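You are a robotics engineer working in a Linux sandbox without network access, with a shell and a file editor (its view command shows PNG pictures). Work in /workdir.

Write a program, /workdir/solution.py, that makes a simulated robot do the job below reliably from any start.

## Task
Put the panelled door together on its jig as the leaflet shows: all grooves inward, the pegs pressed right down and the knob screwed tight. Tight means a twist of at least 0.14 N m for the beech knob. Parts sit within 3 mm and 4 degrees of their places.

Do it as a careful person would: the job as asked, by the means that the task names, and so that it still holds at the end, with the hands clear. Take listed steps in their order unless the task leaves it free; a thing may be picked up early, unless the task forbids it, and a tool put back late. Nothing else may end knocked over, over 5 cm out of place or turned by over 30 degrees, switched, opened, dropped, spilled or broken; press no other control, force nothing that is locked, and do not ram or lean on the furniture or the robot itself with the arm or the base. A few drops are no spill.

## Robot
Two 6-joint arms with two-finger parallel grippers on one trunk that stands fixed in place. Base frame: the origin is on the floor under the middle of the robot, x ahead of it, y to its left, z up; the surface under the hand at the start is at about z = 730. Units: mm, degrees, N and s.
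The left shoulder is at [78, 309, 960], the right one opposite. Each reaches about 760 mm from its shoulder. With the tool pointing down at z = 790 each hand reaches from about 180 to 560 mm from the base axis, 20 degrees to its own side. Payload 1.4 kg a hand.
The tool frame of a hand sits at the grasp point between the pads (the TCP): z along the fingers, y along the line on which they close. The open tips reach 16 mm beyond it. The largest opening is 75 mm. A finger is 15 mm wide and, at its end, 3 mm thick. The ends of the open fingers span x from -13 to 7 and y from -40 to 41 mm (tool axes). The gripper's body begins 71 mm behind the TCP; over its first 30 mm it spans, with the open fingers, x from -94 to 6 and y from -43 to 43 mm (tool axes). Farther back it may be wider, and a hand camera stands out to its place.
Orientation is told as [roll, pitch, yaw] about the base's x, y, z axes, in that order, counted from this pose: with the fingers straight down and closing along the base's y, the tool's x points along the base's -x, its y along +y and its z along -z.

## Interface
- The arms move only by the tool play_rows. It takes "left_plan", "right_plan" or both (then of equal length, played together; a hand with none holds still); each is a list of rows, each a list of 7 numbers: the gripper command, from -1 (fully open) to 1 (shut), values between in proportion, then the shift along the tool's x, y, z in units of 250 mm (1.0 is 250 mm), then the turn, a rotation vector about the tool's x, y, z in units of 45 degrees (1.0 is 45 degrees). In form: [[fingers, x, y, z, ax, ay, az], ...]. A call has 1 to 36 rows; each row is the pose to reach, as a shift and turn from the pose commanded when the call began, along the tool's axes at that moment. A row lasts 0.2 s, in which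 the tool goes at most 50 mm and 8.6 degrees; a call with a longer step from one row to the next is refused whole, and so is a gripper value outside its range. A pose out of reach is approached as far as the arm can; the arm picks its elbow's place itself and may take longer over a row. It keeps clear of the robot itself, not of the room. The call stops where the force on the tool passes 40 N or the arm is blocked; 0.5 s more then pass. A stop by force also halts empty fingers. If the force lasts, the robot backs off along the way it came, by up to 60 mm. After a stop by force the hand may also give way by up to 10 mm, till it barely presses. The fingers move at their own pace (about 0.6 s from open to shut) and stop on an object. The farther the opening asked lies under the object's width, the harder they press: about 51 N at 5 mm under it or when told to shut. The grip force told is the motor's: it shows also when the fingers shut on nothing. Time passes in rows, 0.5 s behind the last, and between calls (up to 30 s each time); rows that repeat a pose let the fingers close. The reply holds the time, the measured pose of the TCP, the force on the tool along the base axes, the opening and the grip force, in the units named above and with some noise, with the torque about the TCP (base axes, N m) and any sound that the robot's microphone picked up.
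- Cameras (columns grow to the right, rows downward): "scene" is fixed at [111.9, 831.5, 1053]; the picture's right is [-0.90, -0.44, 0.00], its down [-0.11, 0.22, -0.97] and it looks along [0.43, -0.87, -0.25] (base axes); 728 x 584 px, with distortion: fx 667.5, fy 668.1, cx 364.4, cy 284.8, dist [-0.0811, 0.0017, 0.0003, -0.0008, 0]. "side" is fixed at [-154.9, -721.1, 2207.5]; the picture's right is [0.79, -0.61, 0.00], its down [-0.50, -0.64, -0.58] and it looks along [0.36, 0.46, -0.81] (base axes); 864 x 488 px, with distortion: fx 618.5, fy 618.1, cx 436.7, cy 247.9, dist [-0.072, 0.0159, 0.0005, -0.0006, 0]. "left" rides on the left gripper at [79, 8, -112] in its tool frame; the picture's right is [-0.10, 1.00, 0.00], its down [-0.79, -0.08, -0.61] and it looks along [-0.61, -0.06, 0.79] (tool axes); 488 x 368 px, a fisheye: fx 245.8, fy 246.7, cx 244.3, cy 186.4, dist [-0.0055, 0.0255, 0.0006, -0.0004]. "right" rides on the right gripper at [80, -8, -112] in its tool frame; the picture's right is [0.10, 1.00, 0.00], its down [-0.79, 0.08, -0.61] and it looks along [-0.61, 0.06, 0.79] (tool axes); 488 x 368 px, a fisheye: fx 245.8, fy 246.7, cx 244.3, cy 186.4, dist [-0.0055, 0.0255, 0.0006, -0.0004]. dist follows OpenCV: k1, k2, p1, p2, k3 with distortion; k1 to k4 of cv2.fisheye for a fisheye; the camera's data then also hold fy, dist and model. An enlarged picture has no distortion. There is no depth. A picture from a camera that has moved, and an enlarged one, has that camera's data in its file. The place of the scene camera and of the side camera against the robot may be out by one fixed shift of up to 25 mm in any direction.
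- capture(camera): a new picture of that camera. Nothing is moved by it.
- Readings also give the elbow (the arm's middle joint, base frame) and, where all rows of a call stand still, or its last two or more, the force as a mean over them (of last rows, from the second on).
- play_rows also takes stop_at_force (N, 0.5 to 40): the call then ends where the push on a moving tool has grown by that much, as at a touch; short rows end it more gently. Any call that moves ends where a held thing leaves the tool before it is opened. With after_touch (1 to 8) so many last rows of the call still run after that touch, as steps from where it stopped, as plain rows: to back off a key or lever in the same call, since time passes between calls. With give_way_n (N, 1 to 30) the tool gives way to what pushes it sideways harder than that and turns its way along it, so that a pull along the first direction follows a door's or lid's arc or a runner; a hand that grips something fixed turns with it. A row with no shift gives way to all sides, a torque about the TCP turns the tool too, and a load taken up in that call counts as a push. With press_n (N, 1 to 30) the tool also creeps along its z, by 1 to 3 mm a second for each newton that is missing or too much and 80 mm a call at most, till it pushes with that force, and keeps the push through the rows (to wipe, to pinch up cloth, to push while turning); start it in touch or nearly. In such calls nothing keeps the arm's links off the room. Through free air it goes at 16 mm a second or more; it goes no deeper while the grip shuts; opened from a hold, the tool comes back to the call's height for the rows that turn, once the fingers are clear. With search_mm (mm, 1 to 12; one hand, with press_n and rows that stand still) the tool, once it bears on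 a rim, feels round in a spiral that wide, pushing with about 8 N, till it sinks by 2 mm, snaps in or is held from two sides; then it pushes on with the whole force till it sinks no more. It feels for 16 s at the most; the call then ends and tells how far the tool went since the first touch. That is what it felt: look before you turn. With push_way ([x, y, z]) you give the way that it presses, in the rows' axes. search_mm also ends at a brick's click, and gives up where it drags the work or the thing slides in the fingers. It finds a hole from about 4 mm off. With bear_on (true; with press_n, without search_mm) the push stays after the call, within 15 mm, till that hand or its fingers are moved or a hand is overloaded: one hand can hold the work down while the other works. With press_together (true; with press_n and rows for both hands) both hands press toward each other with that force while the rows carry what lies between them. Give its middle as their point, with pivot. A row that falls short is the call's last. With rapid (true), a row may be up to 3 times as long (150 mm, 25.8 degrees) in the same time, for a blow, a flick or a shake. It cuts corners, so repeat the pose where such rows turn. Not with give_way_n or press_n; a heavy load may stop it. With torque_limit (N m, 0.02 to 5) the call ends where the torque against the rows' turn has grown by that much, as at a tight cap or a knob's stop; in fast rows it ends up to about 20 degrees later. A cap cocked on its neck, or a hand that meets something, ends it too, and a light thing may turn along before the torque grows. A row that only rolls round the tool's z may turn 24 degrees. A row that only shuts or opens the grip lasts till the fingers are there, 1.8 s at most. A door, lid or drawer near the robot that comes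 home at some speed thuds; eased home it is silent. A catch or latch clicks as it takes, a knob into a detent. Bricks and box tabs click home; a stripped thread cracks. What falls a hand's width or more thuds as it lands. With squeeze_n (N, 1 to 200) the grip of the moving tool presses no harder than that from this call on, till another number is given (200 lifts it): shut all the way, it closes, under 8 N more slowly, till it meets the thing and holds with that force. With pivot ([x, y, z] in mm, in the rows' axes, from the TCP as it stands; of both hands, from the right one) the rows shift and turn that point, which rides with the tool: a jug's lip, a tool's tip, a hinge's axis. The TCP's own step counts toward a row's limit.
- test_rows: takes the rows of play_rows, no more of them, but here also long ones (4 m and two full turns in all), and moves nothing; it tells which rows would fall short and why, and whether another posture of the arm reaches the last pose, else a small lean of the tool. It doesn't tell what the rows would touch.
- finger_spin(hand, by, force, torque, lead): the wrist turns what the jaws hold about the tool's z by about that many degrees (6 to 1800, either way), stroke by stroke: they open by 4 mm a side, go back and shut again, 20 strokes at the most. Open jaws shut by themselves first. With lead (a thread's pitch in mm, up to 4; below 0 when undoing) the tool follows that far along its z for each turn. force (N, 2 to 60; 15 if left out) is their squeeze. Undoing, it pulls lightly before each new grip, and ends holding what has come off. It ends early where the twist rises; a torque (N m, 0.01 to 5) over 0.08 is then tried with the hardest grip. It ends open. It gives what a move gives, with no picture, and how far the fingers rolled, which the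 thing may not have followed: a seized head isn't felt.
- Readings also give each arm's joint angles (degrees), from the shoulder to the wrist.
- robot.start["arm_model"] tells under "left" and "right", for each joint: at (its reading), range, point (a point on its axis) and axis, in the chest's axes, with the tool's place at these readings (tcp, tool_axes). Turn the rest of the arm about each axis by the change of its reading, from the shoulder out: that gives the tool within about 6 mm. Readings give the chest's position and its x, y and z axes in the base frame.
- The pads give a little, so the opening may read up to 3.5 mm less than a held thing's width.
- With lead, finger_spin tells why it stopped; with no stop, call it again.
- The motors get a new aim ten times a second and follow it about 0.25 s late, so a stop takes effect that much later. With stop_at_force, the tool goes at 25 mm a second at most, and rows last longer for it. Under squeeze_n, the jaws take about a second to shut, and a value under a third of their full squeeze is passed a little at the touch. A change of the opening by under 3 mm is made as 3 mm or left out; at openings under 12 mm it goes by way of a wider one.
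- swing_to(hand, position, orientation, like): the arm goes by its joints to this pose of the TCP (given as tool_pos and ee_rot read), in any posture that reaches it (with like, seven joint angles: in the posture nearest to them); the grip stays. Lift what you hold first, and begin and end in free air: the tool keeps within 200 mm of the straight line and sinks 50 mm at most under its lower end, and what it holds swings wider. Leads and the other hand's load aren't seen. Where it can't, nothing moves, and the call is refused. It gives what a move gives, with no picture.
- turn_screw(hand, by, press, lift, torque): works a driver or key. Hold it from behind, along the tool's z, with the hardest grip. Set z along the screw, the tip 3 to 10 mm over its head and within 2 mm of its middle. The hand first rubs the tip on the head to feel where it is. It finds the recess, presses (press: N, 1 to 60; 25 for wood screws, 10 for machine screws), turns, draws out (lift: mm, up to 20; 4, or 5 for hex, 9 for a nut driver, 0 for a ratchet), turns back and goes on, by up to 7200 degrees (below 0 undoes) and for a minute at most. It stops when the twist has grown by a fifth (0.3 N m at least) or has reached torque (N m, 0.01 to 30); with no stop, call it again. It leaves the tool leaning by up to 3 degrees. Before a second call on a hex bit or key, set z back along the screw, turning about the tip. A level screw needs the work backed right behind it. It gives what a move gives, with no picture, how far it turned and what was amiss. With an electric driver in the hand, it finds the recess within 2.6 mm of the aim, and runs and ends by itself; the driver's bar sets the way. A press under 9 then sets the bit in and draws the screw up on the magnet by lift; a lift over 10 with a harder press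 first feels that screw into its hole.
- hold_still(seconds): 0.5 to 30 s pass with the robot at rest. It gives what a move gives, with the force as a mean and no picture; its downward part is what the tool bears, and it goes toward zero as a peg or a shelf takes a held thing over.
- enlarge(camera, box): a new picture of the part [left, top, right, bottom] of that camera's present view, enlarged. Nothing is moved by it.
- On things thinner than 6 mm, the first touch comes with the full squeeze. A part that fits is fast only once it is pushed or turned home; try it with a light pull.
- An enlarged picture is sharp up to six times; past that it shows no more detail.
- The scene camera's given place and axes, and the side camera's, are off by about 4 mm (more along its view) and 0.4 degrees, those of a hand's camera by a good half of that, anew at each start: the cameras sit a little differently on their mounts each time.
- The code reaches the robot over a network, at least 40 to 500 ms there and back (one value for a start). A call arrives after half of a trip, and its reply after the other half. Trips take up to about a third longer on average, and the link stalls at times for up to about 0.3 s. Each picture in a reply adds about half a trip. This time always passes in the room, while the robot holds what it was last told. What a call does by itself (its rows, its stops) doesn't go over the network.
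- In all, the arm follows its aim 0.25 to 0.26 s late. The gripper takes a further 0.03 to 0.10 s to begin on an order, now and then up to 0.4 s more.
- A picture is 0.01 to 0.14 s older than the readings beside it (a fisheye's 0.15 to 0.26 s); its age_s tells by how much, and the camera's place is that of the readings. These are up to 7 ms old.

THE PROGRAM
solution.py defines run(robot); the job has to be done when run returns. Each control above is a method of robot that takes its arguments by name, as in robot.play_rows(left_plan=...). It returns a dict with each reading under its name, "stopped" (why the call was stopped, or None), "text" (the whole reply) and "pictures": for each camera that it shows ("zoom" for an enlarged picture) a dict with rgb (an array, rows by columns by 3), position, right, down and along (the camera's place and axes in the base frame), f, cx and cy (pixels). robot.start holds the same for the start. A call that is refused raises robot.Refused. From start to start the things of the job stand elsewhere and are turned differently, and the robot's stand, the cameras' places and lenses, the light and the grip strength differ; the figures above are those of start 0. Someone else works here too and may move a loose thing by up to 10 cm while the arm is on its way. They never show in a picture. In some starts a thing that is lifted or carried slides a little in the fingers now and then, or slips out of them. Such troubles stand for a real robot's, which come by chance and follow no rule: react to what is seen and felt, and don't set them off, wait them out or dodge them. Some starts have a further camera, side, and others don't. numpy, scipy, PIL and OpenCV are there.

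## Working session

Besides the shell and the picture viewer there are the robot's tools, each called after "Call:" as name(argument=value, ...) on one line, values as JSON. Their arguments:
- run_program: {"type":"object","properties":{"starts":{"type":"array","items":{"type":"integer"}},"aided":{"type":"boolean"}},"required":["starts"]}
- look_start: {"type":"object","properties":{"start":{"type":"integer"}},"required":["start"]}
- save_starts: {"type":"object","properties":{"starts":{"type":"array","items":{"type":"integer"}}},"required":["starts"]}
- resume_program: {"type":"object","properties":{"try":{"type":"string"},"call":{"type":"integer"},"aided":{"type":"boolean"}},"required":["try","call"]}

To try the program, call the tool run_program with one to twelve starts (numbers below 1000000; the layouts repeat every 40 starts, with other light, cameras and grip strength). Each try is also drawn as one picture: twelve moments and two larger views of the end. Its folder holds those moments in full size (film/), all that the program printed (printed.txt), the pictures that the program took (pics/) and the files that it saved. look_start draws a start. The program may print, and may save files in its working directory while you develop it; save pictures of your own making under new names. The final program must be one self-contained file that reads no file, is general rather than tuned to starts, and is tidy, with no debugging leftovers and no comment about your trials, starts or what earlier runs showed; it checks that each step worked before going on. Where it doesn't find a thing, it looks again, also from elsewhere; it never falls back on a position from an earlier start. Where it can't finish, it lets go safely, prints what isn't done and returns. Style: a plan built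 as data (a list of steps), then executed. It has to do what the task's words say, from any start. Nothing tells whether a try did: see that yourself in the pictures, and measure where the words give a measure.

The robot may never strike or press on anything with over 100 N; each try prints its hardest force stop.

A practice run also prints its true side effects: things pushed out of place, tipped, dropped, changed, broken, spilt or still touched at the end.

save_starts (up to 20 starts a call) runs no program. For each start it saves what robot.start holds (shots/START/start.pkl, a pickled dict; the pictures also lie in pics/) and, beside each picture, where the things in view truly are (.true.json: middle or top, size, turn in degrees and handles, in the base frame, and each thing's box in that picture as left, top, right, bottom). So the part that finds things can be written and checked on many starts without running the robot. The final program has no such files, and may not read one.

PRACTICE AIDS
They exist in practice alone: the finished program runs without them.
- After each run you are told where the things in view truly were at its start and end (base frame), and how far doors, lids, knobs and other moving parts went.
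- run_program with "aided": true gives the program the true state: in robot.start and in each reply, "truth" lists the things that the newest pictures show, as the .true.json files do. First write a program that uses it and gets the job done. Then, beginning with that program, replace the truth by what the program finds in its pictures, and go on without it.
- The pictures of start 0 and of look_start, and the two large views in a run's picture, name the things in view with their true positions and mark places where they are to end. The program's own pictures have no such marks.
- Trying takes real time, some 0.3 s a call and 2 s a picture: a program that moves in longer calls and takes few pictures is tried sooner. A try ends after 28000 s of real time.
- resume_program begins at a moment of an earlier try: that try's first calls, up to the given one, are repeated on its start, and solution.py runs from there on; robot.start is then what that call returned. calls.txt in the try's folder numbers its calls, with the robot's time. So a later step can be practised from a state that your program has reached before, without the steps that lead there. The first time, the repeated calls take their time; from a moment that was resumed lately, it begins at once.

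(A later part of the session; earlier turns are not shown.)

```bash
cd /workdir; cat dev/src/8_plan.py dev/src/6_grasp.py; cat dev/harness.py; cat solution.py
```

```text
# ------------------------------------------------------------------ the plan

# Each step: what it does, the method, and the method's arguments. Goals are (x, y, yaw) on the board.
PLAN = [
    ("finding the jig", Job.find_jig, {}),
    ("finding the parts", Job.search, {}),
    ("right end rail", Job.slide_in, dict(kind="end rail", goal=(-11.5, -140, 0), entry=-43, let_go=-11.5)),
    ("middle rail", Job.slide_in, dict(kind="middle rail", goal=(-11.5, 26, 0), entry=-43, let_go=-11.5)),
    ("left end rail", Job.slide_in, dict(kind="end rail", goal=(-11.5, 140, 180), entry=-43, let_go=-11.5)),
    ("first short panel", Job.slide_in, dict(kind="short panel", goal=(27, 82, 90), entry=-106, let_go=9)),
    ("first long panel", Job.slide_in, dict(kind="long panel", goal=(27, -56, 90), entry=-106, let_go=9)),
    ("long muntin", Job.slide_in, dict(kind="long muntin", goal=(-11.5, -56, 90), entry=-93, let_go=-30)),
    ("short muntin", Job.slide_in, dict(kind="short muntin", goal=(-11.5, 82, 90), entry=-93, let_go=-30)),
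    ("second short panel", Job.slide_in, dict(kind="short panel", goal=(-50, 82, 90), entry=-106, let_go=-68)),
    ("second long panel", Job.slide_in, dict(kind="long panel", goal=(-50, -56, 90), entry=-106, let_go=-68)),
    ("knob stile", Job.slide_in, dict(kind="knob stile", goal=(-92.5, 0, 90), entry=-124, let_go=-92.5, tolerance=1.0)),
    ("left peg of the knob stile", Job.press_peg, dict(stile="knob stile", hole=1)),
    ("left peg of the hinge stile", Job.press_peg, dict(stile="hinge stile", hole=1)),
    ("right peg of the knob stile", Job.press_peg, dict(stile="knob stile", hole=0)),
    ("right peg of the hinge stile", Job.press_peg, dict(stile="hinge stile", hole=0)),
    ("knob on its stud", Job.set_knob, {}),
    ("knob screwed tight", Job.screw_knob, {}),
    ("squaring the door", Job.square_door, {}),
    ("check of the door", Job.check_door, {}),
]


def run(robot):
    job, todo = Job(robot), list(PLAN)
    try:
        while todo:
            job.attempt(*todo[0])
            todo.pop(0)
        print("The door is put together.")
    except (Trouble, robot.Refused) as trouble:
        print(f"Stopped: {trouble}. Not done: {'; '.join(name for name, _, _ in todo)}.")
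    job.finish()


# ------------------------------------------------------------------ choosing a grasp

PAD = np.array([1.0, 0.0, 9.0])    # the middle of the pads' contact with a part, in the tool frame
# Things that are held by a round part: its diameter, and the fingertips' height over the thing's bottom.
ROUND_GRIPS = {"peg": (10, 21), "knob": (30, 13), "knob stile": (6, 21.5)}
FIRM_STROKE = 30
TILTS = (0, -8, 8, -16, 16, -24, 24, -32, -40)


def lowest_tip(T, gap):
    return min(apply(T, finger_corners(gap, sign).reshape(-1, 3))[:, 2].min() for sign in (-1, 1))


def cheapest(options, size=2):
    """The tuple with the lowest cost at its head."""
    return min(options, key=lambda option: option[0], default=(math.inf,) + (None,) * (size - 1))


def crowding(room):
    """The cost of having only so many mm of room around the hand."""
    return max(0, 7 - room) / 3 + max(0, 3.5 - room) if room > 1 else math.inf


class Grasp:
    """One way for an arm to hold a thing: fingers across its width, so far along it, the hand tilted along it."""

    def __init__(self, arm, thing, flip, offset, tilt):
        self.arm, self.thing, self.offset, self.tilt, self.round = arm, thing, offset, tilt, thing.kind in ROUND_GRIPS
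        rolled = min(16 * abs(thing.pose()[2, 1]), 3.5 if "panel" in thing.kind else 5)    # the lower finger has to clear the board
        self.width, level = ROUND_GRIPS.get(thing.kind, (thing.shape.width, 3.5 + rolled))
        self.gap, self.rise = min(75.0, self.width + 20), thing.shape.height + 12 - level
        G = flat(offset, 0, flip) @ pose(turn=(0, tilt, 0)) @ TOOL_DOWN @ pose(-PAD)
        self.hold = moved(G, z=level - lowest_tip(G, 0))
        self.awkward = (tilt / 14) ** 2 + (0 if self.round else (offset / (0.2 * thing.shape.length)) ** 2)
        self.squeeze = 200 if thing.kind == "peg" else 40
        self.slip = np.array((0.3, 0.1, 0.6, 0.4, 1.0, 1.0) if self.round else (1.0, 0.1, 0.6, 0.3, 1.5, 0.2))

    @staticmethod
    def options(arms, thing):
        shape = thing.shape
        flips, offsets = range(0, shape.period, 180), [k * shape.length / 10 for k in (0, -1, 1, -2, 2)]
        if thing.kind in ROUND_GRIPS:
            flips, offsets = range(0, shape.period, 15), [0 if shape.round else STUD]
        return [Grasp(arm, thing, *choice) for arm in arms for choice in itertools.product(flips, offsets, TILTS)]

    def tool(self, T):
        """The tool's pose for the thing at T."""
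        return T @ self.hold

    def strain(self, stations, things, gap):
        """The cost of having the thing at these poses, and those poses, turned as suits best if the thing allows."""
        shape, best = self.thing.shape, (math.inf, None)
        turned = [[T @ flat(0, 0, turn) for T in stations] for turn in range(0, 360, shape.period)]
        for cost, poses in sorted(((max(self.arm.stretch(self.tool(T)) for T in poses), poses) for poses in turned), key=lambda o: o[0]):
            if cost < best[0]:
                room = min(self.arm.clearance(self.tool(T), gap, things) for T in poses)
                cost += 6 * any(self.arm.hidden(self.tool(T), T[:3, 3]) for T in poses)
                best = cheapest([best, (cost + crowding(room), poses)])
        return best

    def pick_cost(self, T, things):
        """The cost of taking the thing where it lies at T, its pose for that, and the gap of the fingers."""
        for extra, gap in ((0, self.gap), (4, self.width + 12)):
            cost, poses = self.strain([T], things, gap)
            if poses:
                return self.awkward + extra + cost + 3 * self.thing.misses.count((self.arm, self.tilt)), poses[0], gap
        return math.inf, None, None

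    def work_cost(self, stations, things):
        if self.thing.kind == "knob" and self.tilt:
            return math.inf, None
        cost, poses = self.strain(stations, things, self.width + 5)
        return self.awkward + cost, poses


def free_places(arm, thing, things):
    """Poses on the board where the thing could lie with room around it."""
    outline = thing.shape.edges[::3]
    for x, y in itertools.product(range(-150, 150, 30), range(-330, 331, 55)):
        for yaw in range(0, thing.shape.period, 45):
            points = apply(flat(x, y, yaw), outline)
            if (np.abs(points[:, :2]) < (171, 395)).all() and arm.room(points, np.zeros(len(points)), things) > 14:
                yield flat(x, y, yaw)


def in_the_way(thing, T):
    """Whether a thing lying at T reaches into the area in which the door is put together."""
    x, y, _ = apply(T, thing.shape.edges).T
    return ((x < 90) & (np.abs(y) < 174)).any()


def plan_grasp(arms, thing, stations):
    """The best grasp of the thing on its way to the stations: cost, grasp, and the place for a regrasp or None."""
    things = arms[0].obstacles(thing)
    grasps = Grasp.options(arms, thing)
    picks = [(g.pick_cost(thing.T, things)[0], g) for g in grasps]
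    works = [(g.work_cost(stations, things)[0], g) for g in grasps]
    best = cheapest([(pick + work, g, None) for (pick, g), (work, _) in zip(picks, works) if pick < 20], 3)
    if best[0] > (19 if thing.kind == "peg" else 9):
        picks, works = ([o for arm in arms for o in sorted((o for o in options if o[1].arm is arm and o[0] < math.inf), key=lambda o: o[0])[:6]]
                        for options in (picks, works))
        for T in free_places(arms[0], thing, things):
            cost = 7 + (np.linalg.norm(T[:2, 3] - thing.T[:2, 3]) + np.linalg.norm(T[:2, 3] - stations[0][:2, 3])) / 300
            if cost + cheapest(picks)[0] + cheapest(works)[0] < best[0]:
                down, grasp = cheapest([(c + g.strain([T], things, g.gap)[0], g) for c, g in picks if cost + c + cheapest(works)[0] < best[0]])
                up = [c + g.awkward + g.strain([T], things, g.gap)[0] for c, g in works if cost + down + c < best[0]]
                best = cheapest([best, (cost + down + min(up, default=math.inf), grasp, T)])
    return best


def plan_push(arms, thing, point, way):
    """The best way to push a thing with shut fingers, by way along the line through point: cost, arm, the tool's pose at first touch."""
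    things, (points, _), options = arms[0].obstacles(thing), hand_points(0), []
    line = flat(*point, math.degrees(math.atan2(way[1], way[0])))
    along, outline = line[:2, 0], apply(inv(line) @ thing.T, thing.shape.edges)
    behind = outline[np.abs(outline[:, 1]) < 12, 0].min() - 30
    for level, yaw, lean, tilt, arm in itertools.product((4, 14, 23), (-90, 90, 0, 180), (0, -10, 10, -20, 20, -38, 38), TILTS, arms):
        cost = (tilt / 14) ** 2 + (lean / 8) ** 2 + level / 8 + (yaw % 180 == 0)
        if cost < cheapest(options)[0]:
            T = flat(0, 0, yaw) @ pose(turn=(lean, 0, 0)) @ pose(turn=(0, tilt, 0)) @ TOOL_DOWN
            T = line @ moved(T, behind, -apply(T, (2.5, 0, 13))[1], level - lowest_tip(T, 0))
            if arm.reach(moved(T, *(25 * along + way))) is None:
                continue
            for _ in range(7):
                apart = distances(thing.shape, thing.T, apply(T, points)).min()
                T = moved(T, *(apart * along))
            path = [moved(T, *shift) for shift in (-7 * along, way / 2, way + 4 * along)]
            cost += max(map(arm.stretch, path)) + 3 * arm.hidden(T, thing.T[:3, 3]) if apart < 0.5 else math.inf
            room = min(arm.clearance(U, 0, things) for U in path) if cost < cheapest(options)[0] else 0
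            options.append((cost + crowding(room), arm, T))
    return cheapest([option for option in options if option[0] < math.inf], 3)


def ease_of_taking(arms, thing, T):
    """The cost of the best grasp of a thing that lies at T, 30 at most."""
    things, best = arms[0].obstacles(thing), 30
    for grasp in sorted(Grasp.options(arms, thing), key=lambda g: g.awkward):
        if grasp.awkward < best - 1:
            best = min(best, grasp.pick_cost(T, things)[0])
    return best


def plan_shove(arms, thing):
    """The push that takes a thing to where it is easier to grip, without running into others; None if there is none."""
    solids, options, best = arms[0].world.solids(thing), [], (math.inf, None)
    for heading, length in itertools.product(range(0, 360, 90), (22, 45)):
        way = length * flat(0, 0, yaw_of(thing.T) + heading)[:2, 0]
        path = [resting(thing.shape, moved(thing.T, *(share * way)), solids) for share in (0.3, 0.6, 1, 1.15)]
        if all(-1 < T[2, 3] < thing.T[2, 3] + 2.5 for T in path) and (np.abs(path[-1][:2, 3]) < (160, 385)).all():
            ease = ease_of_taking(arms, thing, path[2])
            if ease < 25:
                options.append((ease + length / 30 + np.linalg.norm(path[2][:2, 3]) / 50, way))
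    for cost, way in sorted(options, key=lambda option: option[0]):
        if cost < best[0]:
            best = cheapest([best, (cost + plan_push(arms, thing, thing.T[:2, 3], way)[0] / 2, way)])
    return best[1]


def plan_spin(arms, knob):
    """The best way to turn the knob clockwise in strokes: cost, grasp, the yaw at which a stroke begins, and its angle.

    Last comes the yaw at which a short firm stroke begins: there the pads close along x, and can push the stile too.
    """
    things, options = arms[0].obstacles(knob), []
    for arm in arms:
        grasp = Grasp(arm, knob, 0, 0, 0)
        tools = {yaw: grasp.tool(flat(*knob.T[:2, 3], yaw, 18)) for yaw in range(0, 360, 15)}
        costs = {yaw: arm.stretch(T) if arm.clearance(T, grasp.gap, things) > 2 else math.inf for yaw, T in tools.items()}
        for first, sweep in itertools.product(tools, (150, 120, 90, 60)):
            rolls = [arm.joints_for(tools[(first - a) % 360]) for a in (0, sweep)]
            cost = max(costs[(first - a) % 360] for a in range(0, sweep + 1, 15))
            if cost < math.inf and abs(rolls[0][5] - rolls[1][5]) < sweep + 40:
                askew, firm = min((abs(wrap(first - a - FIRM_STROKE / 2 - 90, 180)), a) for a in range(0, sweep - FIRM_STROKE + 1, 15))
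                options.append((cost + 300 / sweep + askew / 8, grasp, first, sweep, first - firm))
    if not options:
        raise Trouble("no hand can turn the knob")
    return cheapest(options)
"""Development wrapper: logs calls, saves overlays and snapshots for resume_program."""
import os,sys,time,pickle,copy
os.environ.setdefault('OMP_NUM_THREADS','1')
import numpy as np
import core,dbg
from core import *
np.set_printoptions(precision=2,suppress=True,linewidth=200)
class Tap:
    def __init__(s,robot): s.r=robot;s.start=robot.start;s.Refused=robot.Refused;s.n=0;s.t=0;s.log=[];s.truth=robot.start.get('truth')
    def __getattr__(s,k):
        f=getattr(s.r,k)
        def g(**kw):
            s.n+=1;r=f(**kw);s.t=r.get('time',s.t)
            if r.get('truth'): s.truth=r['truth']
            s.log.append((s.n,k,kw,{a:b for a,b in r.items() if a!='pictures'}))
            if 'out of reach' in r.get('text',''): note('  !!',[l for l in r['text'].split('\n') if 'out of reach' in l][0][:170])
            if r.get('stopped') or r.get('heard'): (note if r.get('heard')=='snap' or 'torque_limit' in kw else say)('  !!',k,str(r.get('stopped')).split('; the comm')[0],r.get('heard'))
            return r
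        return g
TAP=None
def say(*a): print(f'[{TAP.n} {TAP.t:.0f}s]',*a,flush=True)
def ab(k): return ''.join(w[0] for w in k.split())
def fmt(T): return '(%.1f %.1f %.1f|%.1f %.1f %.1f)'%(*T[:3,3],*turn_of(T@flat(0,0,-yaw_of(T)))[:2],yaw_of(T))
def dump(job,name):
    objs=[job]+job.arms;keep=[o.robot for o in objs];rep=[(a.reply,getattr(a,'views',None)) for a in job.arms];ed=job.world.__dict__.pop('edges',None)
    for o in objs: o.robot=None
    for a in job.arms: a.reply={k:v for k,v in a.reply.items() if k!='pictures'};a.views=None
    sh={t:t.shape for t in job.world.things}
    for t in sh: t.shape=None
    pickle.dump(job,open(name,'wb'))
    for t in sh: t.shape=sh[t]
    for o,k in zip(objs,keep): o.robot=k
    for a,(r,v) in zip(job.arms,rep): a.reply,a.views=r,v
    job.world.edges=ed
def snap(job,tag=''):
    dump(job,f'snap_{TAP.n}.pkl');note('SNAP',tag)
def load(path,robot=None):
    job=pickle.load(open(path,'rb'))
    for o in [job]+job.arms: o.robot=robot
    for t in job.world.things: t.shape=SHAPES[t.kind]
    class R: start=pickle.load(open('/workdir/shots/0/start.pkl','rb'))
    fresh=Job(R)
    for o,f in zip([job,job.world]+job.arms+job.world.things,[fresh,fresh.world]+fresh.arms+[fresh.world.jig]*30):
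        for k,v in vars(f).items(): vars(o).setdefault(k,v)
    if job.worker not in job.arms: job.worker=job.arms[0]
    job.arms[1].other,job.arms[0].other=job.arms
    for t in job.world.things:
        if t is not job.world.jig and hasattr(t,'misses'): t.misses=t.misses.copy()
    return job
VERBOSE=0;OVERLAY=True;LINES=[]
def note(*a):
    LINES.append(f'[{TAP.n} {TAP.t:.0f}s] '+' '.join(map(str,a)))
    if VERBOSE: print(LINES[-1],flush=True)
def say(*a):
    LINES.append(f'[{TAP.n} {TAP.t:.0f}s] '+' '.join(map(str,a)));print(LINES[-1][:130],flush=True)
_ne=core.World.normal_equations
def ne(W,arm,edges,scale): W.edges=edges;return _ne(W,arm,edges,scale)
core.World.normal_equations=ne
_take=core.World.take_in
def take_in(W,arm,views):
    T0=arm.pose();f=_take(W,arm,views);D=arm.pose()[:3,3]-T0[:3,3]
    if TAP is None: return f
    bad=' '.join(f'{ab(k.kind)}:{v.count}/{v.share:.2f}/{v.worst:.1f}' for k,v in f.items() if (v.count>15 and (v.share<.8 or v.worst<.6) or k is arm.load or k is FOCUS[0]) and k.kind!='board')
    t=arm.load or FOCUS[0]
    note(' look',arm.name[0],fmt(arm.pose()@TOOL_DOWN),'corr',D.round(1),bad,(('L' if arm.load else 'F')+fmt(t.pose())) if t else '',np.array(arm.reply[arm.name+'_ft_force']),arm.gap)
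    if OVERLAY: dbg.save(dbg.overlay(W,arm,views,1.3),f'look_{TAP.n:04d}.jpg')
    return f
core.World.take_in=take_in
FOCUS=[None]
def trace(name,show):
    f=getattr(core.Job,name)
    def g(self,*a,**k):
        note('>',name,show(*a,**k));r=f(self,*a,**k)
        if isinstance(r,bool): note('<',name,r)
        return r
    setattr(core.Job,name,g)
def _g(g,*a,**k): FOCUS[0]=g.thing;return f'{g.thing.kind} {g.arm.name} off{g.offset:.0f} tilt{g.tilt}'
for n in ('pick','put_down','feed','release'): trace(n,_g)
_tap=core.Arm.tap
def _tp(a,hi,lo):
    _tap(a,hi,lo);L=a.load.T if a.load else np.eye(4);note('  tap aim',(lo@L)[:3,3].round(1),'got',(a.pose()@L)[:3,3].round(1),a.reply[a.name+'_ft_force'])
core.Arm.tap=_tp
def _p(t,point,way): FOCUS[0]=t;return f'{t.kind} at{np.round(point,1)} by{np.round(way,1)}'
trace('push',_p)
_att=core.Job.attempt
def attempt(job,name,step,args):
    k=[p[0] for p in PLAN].index(name);dump(job,f'snap_{TAP.n}.pkl');n0=TAP.n;t0=TAP.t
    note('=====',k,name)
    _att(job,name,step,args)
    note('DONE',k,name,f'(from {n0})',fmt(FOCUS[0].pose()) if FOCUS[0] else '');SUM.append(f'{k}@{n0}');flush()
core.Job.attempt=attempt
SUM=[]
core.print=lambda *a: say(*a)
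def steps(robot,run=None,n=0,first=0,last=99,tries=None):
    """Run PLAN[first:last], from the start or from a snapshot."""
    r=tap(robot,n)
    if tries: core.TRIES=tries
    try:
        job=load(f'/workdir/runs/{run}/snap_{n}.pkl',r) if run else Job(r)
        for p in PLAN[first:last]: job.attempt(*p)
        snap(job)
        if last>=len(PLAN): job.finish()
    except (Trouble,robot.Refused) as e: say('TROUBLE',e);snap(job);job.finish()
    finally: finish()
def flush():
    pickle.dump(TAP.log,open('log.pkl','wb'));open('trace.txt','w').write('\n'.join(LINES)+'\n')
def tap(robot,n=0):
    global TAP
    TAP=Tap(robot);TAP.n=n;return TAP
T0=time.time()
def finish():
    print('real %.0f s'%(time.time()-T0),' '.join(SUM));flush()
def things(job):
    for t in job.world.things[2:]: print('  ',t.kind,'LOST' if t.lost else fmt(t.pose()))
import sys;sys.path.insert(0,'/workdir/dev')
from harness import *
def run(robot): steps(robot,tries=3)
```

```bash
cd /workdir; cat dev/src/5_arm.py; sed -n 298,316p dev/src/7_job.py
```

```text
# ------------------------------------------------------------------ moving an arm

# The joints stick by about this many degrees. A fading shake of that size lets them settle on their aim.
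STICTION = np.array([0.3, 0.72, -0.6, 0.6, 0.66, 0.52])
SETTLING_BIAS = np.array([-0.05, 0.02, 0.15, -0.05, -0.06, -0.08])
STIFFNESS = np.array([80, 80, 80, 11, 11, 11]) * 1000 * RAD    # N mm per degree
PARKED = (270, 420, 1000)


class Trouble(Exception):
    """A step did not go as planned."""


class Stopped(Trouble):
    """The robot ended a move early."""


def hand_points(gap):
    """Points on the fingers, the gripper's body and the camera, in the tool frame, with a radius each."""
    points = []
    for sign in (-1, 1):
        sections = finger_corners(gap, sign)
        for a, b in zip(sections, sections[1:]):
            for corners in np.linspace(a, b, 2, endpoint=False):
                count = 2 + int((corners[2, 0] - corners[0, 0]) / 14)
                points += [np.linspace(corners[k], corners[k + 2], count) for k in (0, 1)]
    fingers = np.concatenate(points)
    body = np.array(list(itertools.product((-94, -60, -26, 8), (-45, 0, 45), (-60, -100))))
    balls = np.array([(79, 0, -118, 28), (45, 0, -118, 12), (-44, 0, -130, 32), (-44, 0, -180, 38), (-44, 0, -240, 45)])
    return np.r_[fingers, body, balls[:, :3]], np.r_[np.zeros(len(fingers)), np.full(len(body), 3), balls[:, 3]]


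def distances(shape, T, points):
    """Signed distance of each point to a shape at pose T."""
    p = apply(inv(T), points)[:, None]
    beyond = np.maximum(shape.boxes[:, :, 0] - p, p - shape.boxes[:, :, 1])
    return (np.linalg.norm(np.maximum(beyond, 0), axis=2) + np.minimum(beyond.max(2), 0)).min(1)


def rows_between(A, B, mm, degrees):
    return max(1, math.ceil(max(np.linalg.norm(A[:3, 3] - B[:3, 3]) / mm, np.linalg.norm(turn_of(inv(A) @ B)) / degrees)))


class Arm(ArmModel):
    """One arm: its moves, its looks and what it may bump into."""

    def __init__(self, robot, world, name):
        start = robot.start
        tool = from_reading(start[name + "_tool_pos"], start[name + "_ee_rot"])
        super().__init__(world, 1 if name == "left" else -1, tool, View(start["pictures"][name]).given)
        self.robot, self.name = robot, name
        self.command, self.grip, self.load, self.reply, self.views = None, -1.0, None, start, []
        self.idle, self.heard, self.grasp, self.other = False, "", None, None
        self.lag = {"home": 1.8, "aside": -1.0}    # by how much a pushed part stays behind the fingertips' readings

    # -- what is possible

    def reach(self, T, margin=2.0):
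        """Joint readings for T if the arm can comfortably get there, else None."""
        q = self.joints_for(T)
        if q is not None and q[2] > 31 and (q > JOINT_LIMITS[:, 0] + margin).all() and (q < JOINT_LIMITS[:, 1] - margin).all():
            return q
        return None

    def stretch(self, T):
        """A cost for how near the arm comes to its limits at T; inf beyond them."""
        q = self.reach(T)
        if q is None:
            return math.inf
        margin = np.minimum(q - JOINT_LIMITS[:, 0], JOINT_LIMITS[:, 1] - q).min()
        return (max(0, 75 - q[2]) / 20) ** 2 + max(0, 10 - margin) / 4 + (q[4] / 90 - 1) ** 2 + (q[5] / 150) ** 2 + 0.5 * self.idle

    def room(self, points, radii, things):
        """The least distance of these balls from the pedestal, the leaflet and the things, given as (shape, pose)."""
        x, y, z = points.T
        leaflet = np.maximum(0.89 * (196 + 0.51 * z - x), np.maximum(np.abs(y) - 400, z - 260))
        least = min((leaflet - radii).min(), (distances(SHAPES["pedestal"], self.world.base.T, points) - radii).min() - 4)
        low = z - radii < 60
        for shape, T in things:
            if low.any() and np.linalg.norm(points[low] - T[:3, 3], axis=1).min() < shape.length + shape.width:
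                least = min(least, (distances(shape, T, points[low]) - radii[low]).min())
        return least

    def allowance(self, q, gap):
        """How far the hand is, by its readings, from where the robot holds it off its own pedestal and shoulder."""
        T = forward(self.side, q)
        if T[0, 3] > 330:
            return math.inf
        points, radii = hand_points(gap)
        camera = np.linalg.norm(apply(T, (79, 0, -118))[:2] - self.shoulder[:2, 3])
        return min(camera - 88, (distances(SHAPES["pedestal"], np.eye(4), apply(T, points)) - radii).min() - 3)

    def clearance(self, T, gap, things):
        (points, radii), q = hand_points(gap), self.joints_for(T)
        points = apply(T, points)
        return -math.inf if q is None or points[:, 2].min() < 0.5 else min(self.room(points, radii, things), self.allowance(q, gap))

    def hidden(self, T, point):
        """Whether, with the tool at T, the pedestal stands between the camera and this point's surroundings."""
        eye = apply(T, self.mount.T[:3, 3])
        return cast([self.world.base], eye, unit(point + ring(25, 0, 4) - eye))[2].max() >= 0

    def obstacles(self, *but):
        return self.world.solids(self.world.board, *but)

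    def carried_points(self):
        points, radii = hand_points(self.gap)
        if self.load is not None:
            points = np.r_[points, apply(self.load.T, self.load.shape.edges[::2])]
        return points, np.pad(radii, (0, len(points) - len(radii)))

    # -- the robot's calls

    def note(self, reply):
        self.reply, self.gap = reply, reply[self.name + "_finger_gap"]
        self.heard += str(reply.get("heard", ""))
        self.set_reading(from_reading(reply[self.name + "_tool_pos"], reply[self.name + "_ee_rot"]))

    def play(self, joints, **options):
        """Run through these joint positions, a row each."""
        weight = np.array([0, 0, 0 if self.load is None else self.load.shape.weight])
        aims = [forward(self.side, q + self.give(q, weight)) for q in joints]
        while aims:
            if self.command is None:
                self.resume()
            poses = [self.command]
            while aims and len(poses) + rows_between(poses[-1], aims[0], 45, 8) <= 37:
                poses += blend(poses[-1], aims[0], rows_between(poses[-1], aims.pop(0), 45, 8))
            self.command = poses[-1]
            self.send([(D[:3, 3], turn_of(D)) for D in inv(poses[0]) @ poses[1:]], **options)

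    def send(self, steps, **options):
        """Play rows. Where they are stopped or fall short, the arms' aims are no longer known."""
        rows = [[self.grip, *(np.divide(shift, 250).tolist()), *(np.divide(turn, 45).tolist())] for shift, turn in steps]
        since = self.load and self.load.pose()
        self.note(self.robot.play_rows(**{self.name + "_plan": rows}, **options))
        stopped = self.reply["stopped"]
        if stopped or "out of reach" in self.reply["text"]:
            self.command = self.other.command = None
        if stopped and self.load is not None:
            self.note(self.robot.play_rows(**{self.name + "_plan": [[self.grip] + [0.0] * 6] * 5}))
        if self.load is not None and self.gap < self.grasp.width - 5:
            thing, self.load = self.load, None
            self.world.let_fall(thing, since)
            raise Trouble(f"the {thing.kind} slipped out of the fingers")
        if stopped:
            raise Stopped(f"the {self.name} arm was {stopped}")

    def resume(self):
        """Make the arm's aim known again, by aiming at where it stands."""
        self.command = forward(self.side, self.q)
        place, angles = to_reading(self.command)
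        with contextlib.suppress(self.robot.Refused):
            self.note(self.robot.swing_to(hand=self.name, position=place, orientation=angles, like=self.reply[self.name + "_joint angles"]))

    def set_gap(self, gap, **options):
        self.grip = float(np.clip(1 - gap / 37.5, -1, 1))
        self.send([(np.zeros(3), np.zeros(3))] * 2, **options)

    # -- moves in the board's frame

    def line(self, A, B, mm):
        return [self.nearest(T) for T in blend(A, B, rows_between(A, B, mm, mm / 2.5))]

    def inward(self, T):
        return unit((self.world.base.T @ self.shoulder)[:2, 3] - T[:2, 3])

    def nearest(self, T):
        """Joint readings for T, drawn in a little if the arm would be stretched straight there."""
        for back in range(12):
            q = self.joints_for(moved(T, *(back * self.inward(T))))
            if q is not None and q[2] > 19:
                return q
        raise Trouble(f"the {self.name} arm can't reach that far")

    def give(self, q, force):
        """How far beyond q the joints must aim for the fingertips to push with this force."""
        T, points, axes = chain(self.side, q)
        return (np.cross(apply(T, (0, 0, 10)) - points, force @ self.stand()[:3, :3]) * axes).sum(1) / STIFFNESS

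    def aim(self, T, force=(0, 0, 0)):
        q = self.nearest(T)
        return q + self.give(q, np.asarray(force, float))

    def holding(self, T):
        """The tool's pose that puts the load at T."""
        return T @ inv(self.load.T)

    def shaken(self, q, rows=10, size=2.4):
        return [q - SETTLING_BIAS + STICTION * a * (-1) ** k for k, a in enumerate(np.linspace(size, 0.7, rows))] + [q - SETTLING_BIAS]

    def trembling(self, joints, size=1.2):
        return [q - SETTLING_BIAS + STICTION * size * (-1) ** k for k, q in enumerate(joints)] + [joints[-1] - SETTLING_BIAS]

    def follow(self, joints, **options):
        """Run along these joint positions, each joint's aim leading it by what its friction takes."""
        steps = np.diff([self.q, *joints], axis=0)
        aims = [q - SETTLING_BIAS + 0.7 * np.abs(STICTION) * np.tanh(step / 0.1) for q, step in zip(joints, steps)]
        self.play(aims + [aims[-1], joints[-1] - SETTLING_BIAS], **options)

    def slide(self, T, mm=6.0):
        """Go straight to T, so many mm a row."""
        self.follow(self.line(self.pose(), T, mm))

    def tap(self, high, low):
        """Go up to high, and come down to low with every joint moving one way only, so that it lands alike each time."""
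        q0, q1, band = self.nearest(high), self.nearest(low), np.abs(STICTION)
        way = np.where(q1 - q0 > band / 2, 1, -1)
        run_up = q0 - way * band * 2.2 * (np.abs(q1 - q0) < 2.5 * band)
        self.play([run_up] * 3 + [q0 + (q1 - q0) * s + 0.8 * way * band - SETTLING_BIAS for s in (0, 0.25, 0.5, 0.7, 0.87, 1)])

    def press(self, T, forces, aside=0.0):
        """Press down at T, ever harder till something snaps, and ease off again."""
        force = 0
        for force in itertools.takewhile(lambda _: "snap" not in self.heard, forces):
            self.play(self.trembling([self.aim(T, (aside, 0, -force))] * 5))
            if self.pose()[2, 3] < T[2, 3] - 6 - force / 5:
                break
        self.play(self.trembling([self.aim(T, (0, 0, -force * share)) for share in (0.6, 0.3, 0, 0)]))

    def settle(self, T, tolerance=1.0, tries=3, lead=()):
        """Come to rest at T. Gives the error that is left, in mm."""
        q, trim = self.nearest(T), np.zeros(6)
        for _ in range(tries):
            self.play([*lead, *self.shaken(q + trim)])
            error = np.linalg.norm(self.pose()[:3, 3] - T[:3, 3])
            if error < tolerance:
                break
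            trim, lead = (trim + 0.7 * (q - self.q)).clip(-1, 1), ()
        return error

    def raised(self, T, height, points):
        """T lifted till the lowest of these points is that high, and shifted if it must be: into reach, or clear of the pedestal."""
        up = moved(T, z=max(0.0, height - apply(T, points)[:, 2].min()))
        way = self.inward(T) if self.reach(up, 0) is None else self.world.base.T[:2, 0]
        for shift in range(0, 80, 4):
            U = moved(up, *(shift * way))
            if self.reach(U, 0) is not None:
                spare = [self.allowance(q, self.gap) for q in self.line(T, U, 12)]
                if (spare > np.minimum(8, spare[0] + 2 * np.arange(len(spare)) - 4)).all():
                    return U
        return None

    def route(self, T):
        """Joint positions that lead to T: straight up, across by the joints as low as is clear, straight down."""
        here, (points, radii), things = self.pose(), self.carried_points(), self.obstacles()
        best = None
        for height in (16, 34, 50, 75, 110, 150):
            start, end = self.raised(here, height, points), self.raised(T, height, points)
            if start is None or end is None:
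                continue
            q0, q1 = self.joints_for(start), self.joints_for(end)
            count = max(rows_between(start, end, 22, 6), math.ceil(np.abs(q1 - q0).max() / 7))
            across = [q0 + (q1 - q0) * (0.5 - 0.5 * math.cos(s)) for s in np.linspace(0, math.pi, math.ceil(1.25 * count) + 1)]
            placed = [apply(self.pose_at(q), points) for q in across]
            least = [min(self.room(p, radii, things), p[:, 2].min(), self.allowance(q, self.gap) + 8) for p, q in zip(placed, across)]
            spare = min(np.subtract(least, np.minimum(11, np.linspace(least[0], least[-1], len(least)) + 3 * (height > 40))))
            spare = min(spare, min(least) - (11 if height < 40 else 0))
            if best is None or spare > best[0]:
                best = spare, self.line(here, start, 10) + across[1:] + self.line(end, T, 8)
            if spare > -3.5 * (height > 40):
                return best[1]
        if best is None or best[0] < -8:
            raise Trouble(f"the {self.name} arm finds no clear way")
        return best[1]

    def travel(self, T):
        self.follow(self.route(T))

    def park(self):
        T = self.world.base.T @ moved(TOOL_DOWN, PARKED[0], PARKED[1] * self.side, PARKED[2])
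        if np.linalg.norm(self.pose()[:3, 3] - T[:3, 3]) > 50:
            self.travel(T)

    # -- looking

    def shoot(self, details=()):
        """A picture of the hand's camera, and enlarged ones around these points."""
        wide = View(self.robot.capture(camera=self.name)["pictures"][self.name])
        views = [wide]
        for point in details:
            px = wide.project(apply(inv(self.camera()), [point]))[0]
            corner = (px - 100).clip(0, wide.size - 200).round().astype(int).tolist()
            reply = self.robot.enlarge(camera=self.name, box=corner + [c + 200 for c in corner])
            views.append(View(reply["pictures"]["zoom"]))
        return views

    def look(self, *details):
        self.views = self.shoot(details)
        return self.world.take_in(self, self.views)

    def viewpoint(self, point, distance, yaws):
        """The best tool pose from which the camera sees this point clear of the fingers, with its cost."""
        options = []
        for (rank, yaw), pitch, lean in itertools.product(enumerate(yaws), (10, 0, -12, -25), (0, -15, 15)):
            T = flat(0, 0, yaw) @ pose(turn=(0, pitch, 0)) @ pose(turn=(lean, 0, 0)) @ TOOL_DOWN
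            T[:3, 3] = point - apply(T, self.mount.T[:3, 3] + distance * unit(np.array([-0.25, 0, 1])))
            q = self.reach(T, 6)
            if q is not None and q[2] > 40 and self.clearance(T, 75, self.obstacles()) > 15:
                options.append((rank + abs(pitch - 5) / 8 + abs(lean) / 6 + abs(q[0] - 15) / 25 + 20 * self.hidden(T, point), T))
        return min(options, key=lambda option: option[0], default=(math.inf, None))

        return False

    def withdraw(self, grasp, start):
        """Slide the load back out of the door and let it lie there."""
        arm = grasp.arm
        for pull in (0.5, 1.5, 3):
            T = arm.holding(moved(start, -3))
            arm.play(arm.trembling([arm.aim(U, (-pull, 0, -1.5)) for U in blend(arm.pose(), T, 4 + rows_between(arm.pose(), T, 3, 2))]))
            self.stir(1.5)
            self.check_load(grasp)
            if grasp.thing.pose()[0, 3] < start[0, 3] + 1:
                break
        self.release(grasp, 12)

    def nudge(self, thing, short, aside, back=0.0):
        """Push a part of the door if it is so far short of home, or its point so far back is so far aside. Tells whether it did."""
        x, y = offset(thing, back)
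        point = thing.goal[:2, 3] + (x - back, y)
        return (x < -short and self.push(thing, point, np.array([-x, 0.0]))
```

```bash
cd /workdir; cat dev/src/4_filter.py
```

```text
# ------------------------------------------------------------------ what is known of the world

LYING, PILED = (1, 1, 0, 0, 0, 1), (1, 1, 0.5, 1, 0.5, 1)    # how a thing can move that lies flat, or on other things
JOINT_TYPICAL = np.array([10, 30, 85, 65, 90, 0], float)
# Spread of each joint's error in degrees: offset, gain, sag, slow drift and play.
JOINT_ERRORS = np.array([[2.2] * 6, [0.5] * 6, [0, 0.6, 0.6, 0.6, 0.3, 0], [0.12] * 6, [0.04, 0.04, 0.04, 0.08, 0.08, 0.1]])


def point_rows(twists, point):
    """How a point moves with each of these twists about the origin."""
    return twists[:3] + np.cross(twists[3:].T, point).T


def piled(T):
    return abs(T[2, 3]) > 2.5 or T[2, 2] < 0.999


class Frame:
    """A pose that the filter estimates."""

    def __init__(self, T):
        self.T, self.index = T, None

    def pose(self):
        return self.T

    def shift(self, d):
        self.T = self.T @ pose(d[:3], d[3:])


class Thing(Frame):
    """A part or a fixture. While a hand holds it, T is its pose in that hand's tool frame."""

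    def __init__(self, kind, T):
        super().__init__(T)
        self.kind, self.shape = kind, SHAPES[kind]
        self.hand = self.goal = self.set_by = None
        self.fixed = self.lost = False
        self.trail = []    # the poses from which it may have fallen
        self.misses = []    # the arm and the tilt of each grasp that missed it

    def pose(self):
        return self.T if self.hand is None else self.hand.pose() @ self.T

    def jacobian(self, size):
        A = np.zeros((6, size)) if self.hand is None else self.hand.jacobian(size)
        A[:, self.index] += adjoint(self.pose())
        return A


class ArmModel:
    """Where an arm's tool and camera truly are, given its joint readings."""

    def __init__(self, world, side, tool, camera):
        self.world, self.side = world, side
        self.shoulder = pose((60, 300 * side, 960))
        self.root = world.add(Frame(self.shoulder), [8] * 3 + [0.15] * 3)
        self.mount = world.add(Frame(inv(tool) @ camera), [2.0] * 3 + [0.25] * 3)
        self.errors, self.index = np.zeros_like(JOINT_ERRORS), None
        world.add(self, JOINT_ERRORS.ravel())
        self.q, self.gap, self.tool = inverse(side, moved(TOOL_DOWN, 400, 300 * side, 850)), 75.0, None
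        rows = point_rows(self.jacobian(len(world.P)), self.pose()[:3, 3])
        rows[:, world.base.index] = 0
        world.measure(rows, np.zeros(3), 2.5)    # mid-reach the fingertips are near their readings, whatever the angles' errors
        self.q, self.tool = inverse(side, tool), None

    def shift(self, d):
        self.errors = self.errors + d.reshape(-1, 6)
        self.tool = None

    def basis(self, q):
        T, points, axes = chain(self.side, q)
        lever = np.cross(apply(T, (-44, 0, -110)) - points, (0, 0, -1))
        sag = (lever * axes).sum(1) / 300 - (0, 1.2, 0.8, 0, 0, 0)
        return np.array([np.ones(6), (q - JOINT_TYPICAL) / 100, sag, np.ones(6), np.ones(6)])

    def stand(self):
        return self.world.base.T @ self.root.T @ inv(self.shoulder)

    def joint_errors(self, q):
        return (self.errors * self.basis(q)).sum(0)

    def pose_at(self, q):
        return self.stand() @ forward(self.side, q + self.joint_errors(q))

    def pose(self):
        if self.tool is None:
            self.tool = self.pose_at(self.q)
        return self.tool

    def camera(self):
        return self.pose() @ self.mount.T

    def joints_for(self, T):
        """The joint readings at which the tool is truly at T, or None."""
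        q = inverse(self.side, inv(self.stand()) @ T)
        return None if q is None else q - self.joint_errors(q - self.errors[0])

    def jacobian(self, size):
        A, stand, basis = np.zeros((6, size)), self.stand(), self.basis(self.q)
        _, points, axes = chain(self.side, self.q + (self.errors * basis).sum(0))
        axes = axes @ stand[:3, :3].T * RAD
        twists = np.c_[np.cross(apply(stand, points), axes), axes].T
        A[:, self.index] = np.tile(twists, len(basis)) * basis.ravel()
        A[:, self.world.base.index] = adjoint(self.world.base.T)
        A[:, self.root.index] = adjoint(self.world.base.T @ self.root.T)
        return A

    def camera_jacobian(self, size):
        A = self.jacobian(size)
        A[:, self.mount.index] += adjoint(self.camera())
        return A

    def set_reading(self, tool):
        q = inverse(self.side, tool)
        if q is not None:
            travel = np.abs(q - self.q).sum()
            for row, length in ((3, 80.0), (4, 1.0)):
                keep = math.exp(-travel / length)
                self.errors[row] *= keep
                self.world.blur(self.index[6 * row:6 * row + 6], JOINT_ERRORS[row] * math.sqrt(1 - keep ** 2), keep)
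            self.q, self.tool = q, None


class World:
    """A Kalman filter over the robot's stand, the arms' errors and the poses of all things."""

    def __init__(self):
        self.blocks, self.things, self.P = [], [], np.zeros((0, 0))
        self.random = np.random.default_rng(0)
        self.base = self.add(Frame(np.eye(4)), [15, 15, 3, 0.05, 0.05, 1.5])
        self.board, self.jig = self.add_thing("board", np.eye(4), 0), self.add_thing("jig", np.eye(4), 0)
        self.board.fixed = self.jig.fixed = True
        self.base.shape = SHAPES["pedestal"]

    def add(self, item, sigma):
        size, sigma = len(self.P), np.asarray(sigma, float)
        item.index = np.arange(size, size + len(sigma))
        self.P = np.pad(self.P, (0, len(sigma)))
        self.P[item.index, item.index] = sigma ** 2
        self.blocks.append(item)
        return item

    def add_thing(self, kind, T, sigma):
        self.things.append(self.add(Thing(kind, T), np.multiply(sigma, LYING)))
        return self.things[-1]

    def blur(self, index, sigma, keep=1.0):
        self.P[index] *= keep
        self.P[:, index] *= keep
        self.P[index, index] += np.asarray(sigma, float) ** 2

    def put(self, thing, T, sigma, hand=None):
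        """Start a thing's estimate afresh at T."""
        thing.hand, thing.lost, thing.trail = hand, False, []
        thing.T = T if hand is None else inv(hand.pose()) @ T
        self.blur(thing.index, sigma, 0.0)

    def found_at(self, thing, T, mm=1.5):
        self.put(thing, T, np.multiply(mm, PILED if piled(T) else LYING))

    def let_fall(self, thing, since):
        """A held thing has left the fingers on its way from since: it lies about there if it was down already, else it is lost."""
        T = thing.pose()
        way = np.linalg.norm(T[:2, 3] - since[:2, 3])
        trail = [T] + blend(T, since, 1 + int(way / 11))[:11]
        self.put(thing, flat(*trail[len(trail) // 2][:2, 3], yaw_of(T)), np.multiply(4, LYING))
        if max(T[2, 3], since[2, 3]) > 5:
            thing.lost, thing.trail = True, trail

    def attach(self, thing, hand, turn):
        """From now on the thing rides with this hand; its frame is turned by turn, which leaves its looks the same."""
        size, T = len(self.P), thing.pose() @ turn
        F = np.eye(size)
        F[thing.index] = np.linalg.solve(adjoint(T), thing.jacobian(size) - hand.jacobian(size))
        thing.hand, thing.T, self.P = hand, inv(hand.pose()) @ T, F @ self.P @ F.T

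    def disturb(self, thing, mm):
        """A lying thing may have been pushed by about this much. Pushes that nobody saw don't add up without end."""
        scale = np.multiply((1, 1, 0, 0, 0, min(100 / thing.shape.length, 2)), LYING)
        left = ((1 + 1.2 * mm) * scale) ** 2 - self.P[thing.index, thing.index]
        self.blur(thing.index, np.sqrt(left.clip(0, (mm * scale) ** 2)))

    def shift(self, d):
        for item in self.blocks:
            item.shift(d[item.index])

    def measure(self, rows, misses, sigma):
        gain = self.P @ rows.T @ np.linalg.inv(rows @ self.P @ rows.T + sigma ** 2 * np.eye(len(rows)))
        self.shift(gain @ misses)
        self.P = self.P - gain @ rows @ self.P

    def rests_at(self, thing, z):
        """Take in that the thing's bottom was felt to be at this height."""
        place = thing.pose()[:3, 3]
        self.measure(point_rows(thing.jacobian(len(self.P)), place)[2:], [z - place[2]], 0.3)

    def known(self):
        return [thing for thing in self.things if not thing.lost]

    def solids(self, *but):
        """Shape and pose of all that is known to lie about."""
        return [(t.shape, t.T) for t in self.known() if t.hand is None and t not in but]

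    def align(self, edges, A, P):
        """Search widely for the twist A x that lays these edges on the picture; give x and what is left of P."""
        lever = np.array([1, 1, 1, 200, 200, 200])[:, None]
        variance, axes = np.linalg.eigh((lever * A) @ P @ (lever * A).T)
        change = P @ (lever * A).T @ axes / np.sqrt(variance.clip(1e-6))    # of x, for one sigma along each axis
        lines = [e.linearise() for e in edges]
        J = np.concatenate([line[1] for line in lines]) @ A @ change
        width = np.percentile(np.linalg.norm(J, axis=1), 80)
        if width < 0.7:
            return np.zeros(len(P)), P
        reach = round(min(3.5 * width + 2, 45))
        rise = np.concatenate([e.view.edge_profiles(line[0], e.normals, reach)[1] for e, line in zip(edges, lines)])
        rise = (rise / max(np.percentile(rise.max(1), 60), 5)).clip(0, 1) ** 2
        keep = self.random.permutation(len(J))[:350]
        J, rise, best = J[keep], rise[keep], np.zeros((1, 6))
        for jitter in (1.1, 0.5, 0.25, 0.12, 0.06, 0.03):
            blur = max(0.4 * jitter * width, 0.6)
            wide = cv2.dilate(rise, np.ones((1, 2 * int(2 * blur) + 1), np.uint8))
            wide = np.pad(cv2.GaussianBlur(wide, (0, 1), 2 * blur), ((0, 0), (1, 1)))
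            trials = np.r_[best, best[np.arange(1500) % len(best)] + jitter * self.random.normal(size=(1500, 6))]
            column = (2 * (trials @ J.T + reach) + 1.5).clip(0, wide.shape[1] - 1).astype(int)
            score = wide[np.arange(len(J)), column].sum(1) * 40 / (len(J) + 20) - 0.25 * (trials ** 2).sum(1)
            best = trials[np.argsort(-score)[:40]]
        return change @ best[0], P - change @ change.T

    def normal_equations(self, arm, edges, scale):
        """Information and gradient of the robust edge fit."""
        size = len(self.P)
        eye, H, b = arm.camera_jacobian(size), np.zeros((size, size)), np.zeros(size)
        for e in edges:
            px, J, per_mm = e.linearise()
            miss = (px * e.normals).sum(1) - e.found
            noise = np.hypot(0.3, 0.25 * per_mm) * np.where(e.sharp, 1, 2.5)
            weight = (e.strength / e.view.contrast).clip(0, 1) ** 2 / (1 + (miss / (scale * noise)) ** 2) ** 2
            weight /= noise ** 2 * (2 + len(miss) / 25)
            A = e.body.jacobian(size) - eye
            H += A.T @ (J.T @ (J * weight[:, None])) @ A
            b += A.T @ (J.T @ (weight * miss))
        return H, b

    def fit(self, arm, views, offset=(0, 0)):
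        """Take in one look of an arm's camera. The search starts offset by so many mm. Gives each thing's agreement."""
        size, things, wide = len(self.P), self.known(), views[0]
        for view in views:
            view.free[:] = 1
            view.hide_gripper(arm.mount.T, arm.gap)

        def gather(view):
            fingers = finger_edges(view, things, arm) if arm.gap > 74 else []
            return expected_edges(view, things + [self.base], things), fingers

        def advance(step):
            self.shift(step)
            total[:] += step
            for view in views:
                view.camera = arm.camera()

        total, P = np.zeros(size), self.P
        A = arm.camera_jacobian(size)[:2]
        advance(P @ A.T @ np.linalg.solve(A @ P @ A.T, offset))
        edges, fingers = gather(wide)
        groups = [([e for e in edges if e.body.hand is None], self.board)] + [([e], e.body) for e in fingers + edges]
        for group, body in groups:
            if sum(len(e.points) for e in group) >= 8:
                step, P = self.align(group, body.jacobian(size) - arm.camera_jacobian(size), P)
                advance(step)
        H = np.zeros((size, size))
        for used, reach, scales in ((views[:1], 4, (6, 4, 3)), (views, 3, (4, 3, 2.5)), (views, 2, (2.5, 2.5))):
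            edges = [e for view in used for e in sum(gather(view), [])]
            for e in edges:
                e.search(round(max(reach, 0.6 * reach * e.view.f[0] / wide.f[0])))
            for view in used:
                view.contrast = max(6, 0.5 * np.percentile(np.concatenate([[0]] + [e.strength for e in edges if e.view is view]), 70))
            for scale in scales:
                H, b = self.normal_equations(arm, edges, scale)
                advance(self.P @ np.linalg.solve(np.eye(size) + H @ self.P, H @ total - b) - total)
        P = self.P @ np.linalg.inv(np.eye(size) + H @ self.P)
        self.P = (P + P.T) / 2
        return {thing: Agreement([e for e in edges if e.body is thing]) for thing in self.things}

    def first_fit(self, arm, views):
        """Fit an arm's first look, searching from several offsets. Tells whether the jig was recognised."""
        before, results = self.save(), []
        for offset in itertools.product((0, -30, 30), (0, -40, 40)):
            fits = self.fit(arm, views, offset)
            results.append((sum(fit.hits - 0.5 * fit.count for fit in fits.values()), offset))
            self.restore(before)
        fits = self.fit(arm, views, max(results)[1])
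        found = fits[self.jig].count > 30 and fits[self.jig].share > 0.8 and fits[self.board].hits > 35
        if not found:
            self.restore(before)
        return found

    def fit_widely(self, arm, views):
        """Fit a look. Where much of it disagrees, the arm may be farther off its readings than was thought."""
        def score(fits):
            return np.array([sum(fit.score for t, fit in fits.items() if t.hand is None and t.fixed >= fixed) for fixed in (0, 1)])

        before = self.save()
        fits = self.fit(arm, views)
        hits, count = np.sum([(fit.hits, fit.count) for t, fit in fits.items() if t.hand is None and t is not self.board], 0)
        if count - hits > 12 + 0.08 * count:
            after = self.save()
            self.restore(before)
            self.blur(arm.index[18:24], 0.8)
            wider = self.fit(arm, views)
            if (score(wider) - score(fits) > (15 + 0.06 * count, -5)).all():
                return wider
            self.restore(after)
        return fits

    def take_in(self, arm, views):
        """Fit a look; things that don't fit where they were get a wider search, or are given up as lost."""
        before = self.save()
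        fits = self.fit_widely(arm, views)
        doubtful = [t for t, fit in fits.items() if fit.poor and not t.fixed and t.hand is None]
        if doubtful:
            found = {t: self.settle(t, views, t.T, piled(t.T)) for t in doubtful}
            self.restore(before)
            for thing, (fit, T) in found.items():
                if fit.good and fit.hits > fits[thing].hits:
                    self.found_at(thing, T)
                elif fits[thing].share < 0.3 and fits[thing].count > 40:
                    thing.lost = True
            fits = self.fit_widely(arm, views)
        return fits

    def save(self):
        return self.P.copy(), [dict(vars(item)) for item in self.blocks]

    def restore(self, saved):
        self.P = saved[0].copy()
        for item, fields in zip(self.blocks, saved[1]):
            vars(item).update(fields)

    def settle(self, thing, views, T, on_top=False):
        """Try a thing near pose T, maybe on top of others, in views whose cameras are known; gives the agreement and the pose."""
        trial = Thing(thing.kind, T)
        things = [t for t in self.known() if t is not thing] + [trial]
        for spread in (5, 2.5, 1) if on_top else (4, 1):
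            if on_top:
                trial.T = resting(trial.shape, trial.T, self.solids(thing))
            edges = [e for view in views for e in expected_edges(view, things + [self.base], [trial])]
            if edges:
                sigma = np.multiply((spread, spread, 2, 2, 2, spread * 100 / max(trial.shape.length, 100)), PILED if piled(trial.T) else LYING)
                trial.shift(self.align(edges, adjoint(trial.T), np.diag(sigma ** 2))[0])
        for e in edges:
            e.search(3)
        return Agreement(edges), trial.T

    def check_ends(self, thing, views):
        """Turn a lying thing end for end if it fits these views better so."""
        (same, _), (turned, T) = (self.settle(thing, views, thing.T @ flat(0, 0, turn), piled(thing.T)) for turn in (0, 180))
        if turned.good and turned.score > same.score + 15 and turned.share > same.share:
            self.found_at(thing, T)

    def agreement(self, views, *wanted):
        """How well these things, as they are believed to be, agree with the views."""
        things = self.known() + [thing for thing in wanted if thing not in self.things]
        edges = [e for view in views for e in expected_edges(view, things + [self.base], wanted)]
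        for e in edges:
            e.search(round(3 * e.view.f[0] / views[0].f[0]))
        return Agreement(edges)

    def find_board(self, views):
        """A first guess at the board: a dark rectangle on the light table."""
        grid = level_grid((160, 800), (-650, 650), 750, 5)
        _, T = best_match(plan_map(views, grid, [self.base]), grid, 480, range(-20, 21, 2), board_zones)
        self.base.T = inv(moved(T, z=750))

    def find_lost(self, views, thorough):
        """Search these views for the things that are lost, the largest first.

        A thing has to show all its sides. A thorough search asks for less, and also tries it on top of others.
        """
        grid = level_grid((-200, 200), (-430, 430), 15, 2)
        image = plan_map(views, grid, [self.base], footprint(self.board.shape, flat(0, 0), grid, -6))
        for thing in 2 * sorted(self.things, key=lambda t: (t.lost, -t.shape.length * t.shape.width)):
            if thing.lost and thing.kind != "peg":
                guesses = [T @ flat(0, 0, turn) for T in likely_places(thing.shape, image, grid) for turn in range(0, thing.shape.period, 180)]
                results = [self.settle(thing, views, T) for T in guesses]
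                results = [(fit, T) for fit, T in results if fit.good and fit.sides > 2 + (thing.shape.length < 300)]
                if results:
                    self.found_at(thing, max(results, key=lambda r: r[0].share)[1])
                elif thorough:
                    self.find_awkward(thing, views, guesses)
                    thorough = False
            if not thing.lost and thing is not self.board and thing.hand is None:
                image[footprint(thing.shape, thing.T, grid, 3)] = -0.3

    def find_awkward(self, thing, views, guesses):
        """Look for a thing that lies against others, on them or over the board's edge: with it the pictures make more sense."""
        results = [self.settle(thing, views, T) for T in guesses] + [self.settle(thing, views, T, True) for T in guesses + thing.trail]
        results = sorted((r for r in results if r[0].good and r[0].sides > 1), key=lambda r: -r[0].score)[:5]
        without = self.agreement(views, *self.known()).score
        gains = [(self.agreement(views, *self.known(), Thing(thing.kind, T)).score - without, T) for _, T in results]
        gain, T = max(gains, key=lambda r: r[0], default=(0, None))
        if gain > 20 * len(views):
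            self.found_at(thing, T, 2)


class Agreement:
    """How well a thing's expected edges were found: in all, and on the worst of the sides in sight."""

    def __init__(self, edges):
        hits, side = [np.zeros(0, bool)], [np.zeros(0, int)]
        for e in edges:
            px, J, per_mm = e.linearise()
            near = np.abs((px * e.normals).sum(1) - e.found) < np.where(e.sharp, 0.5, 2.0) + 0.7 * per_mm
            x, y = (J[:, :3] @ e.body.pose()[:3, :2]).T
            hits.append(near & (e.strength > 0.35 * e.view.contrast))
            side.append(np.where(np.abs(x) > np.abs(y), x > 0, 2 + (y > 0)))
        hits, side = np.concatenate(hits), np.concatenate(side)
        shares = [hits[side == k].mean() for k in range(4) if (side == k).sum() >= 5]
        self.count, self.hits, self.sides = len(hits), hits.sum(), len(shares)
        self.share, self.score = self.hits / max(self.count, 1), self.hits - 1.5 * (self.count - self.hits)
        self.worst = min(shares, default=self.share)
        self.good = self.count >= 15 and self.share > 0.7 and self.worst > (0.35 if self.share < 0.85 else 0.2)
        self.poor = self.count >= 25 and (self.share < 0.6 or self.worst < 0.2)
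```

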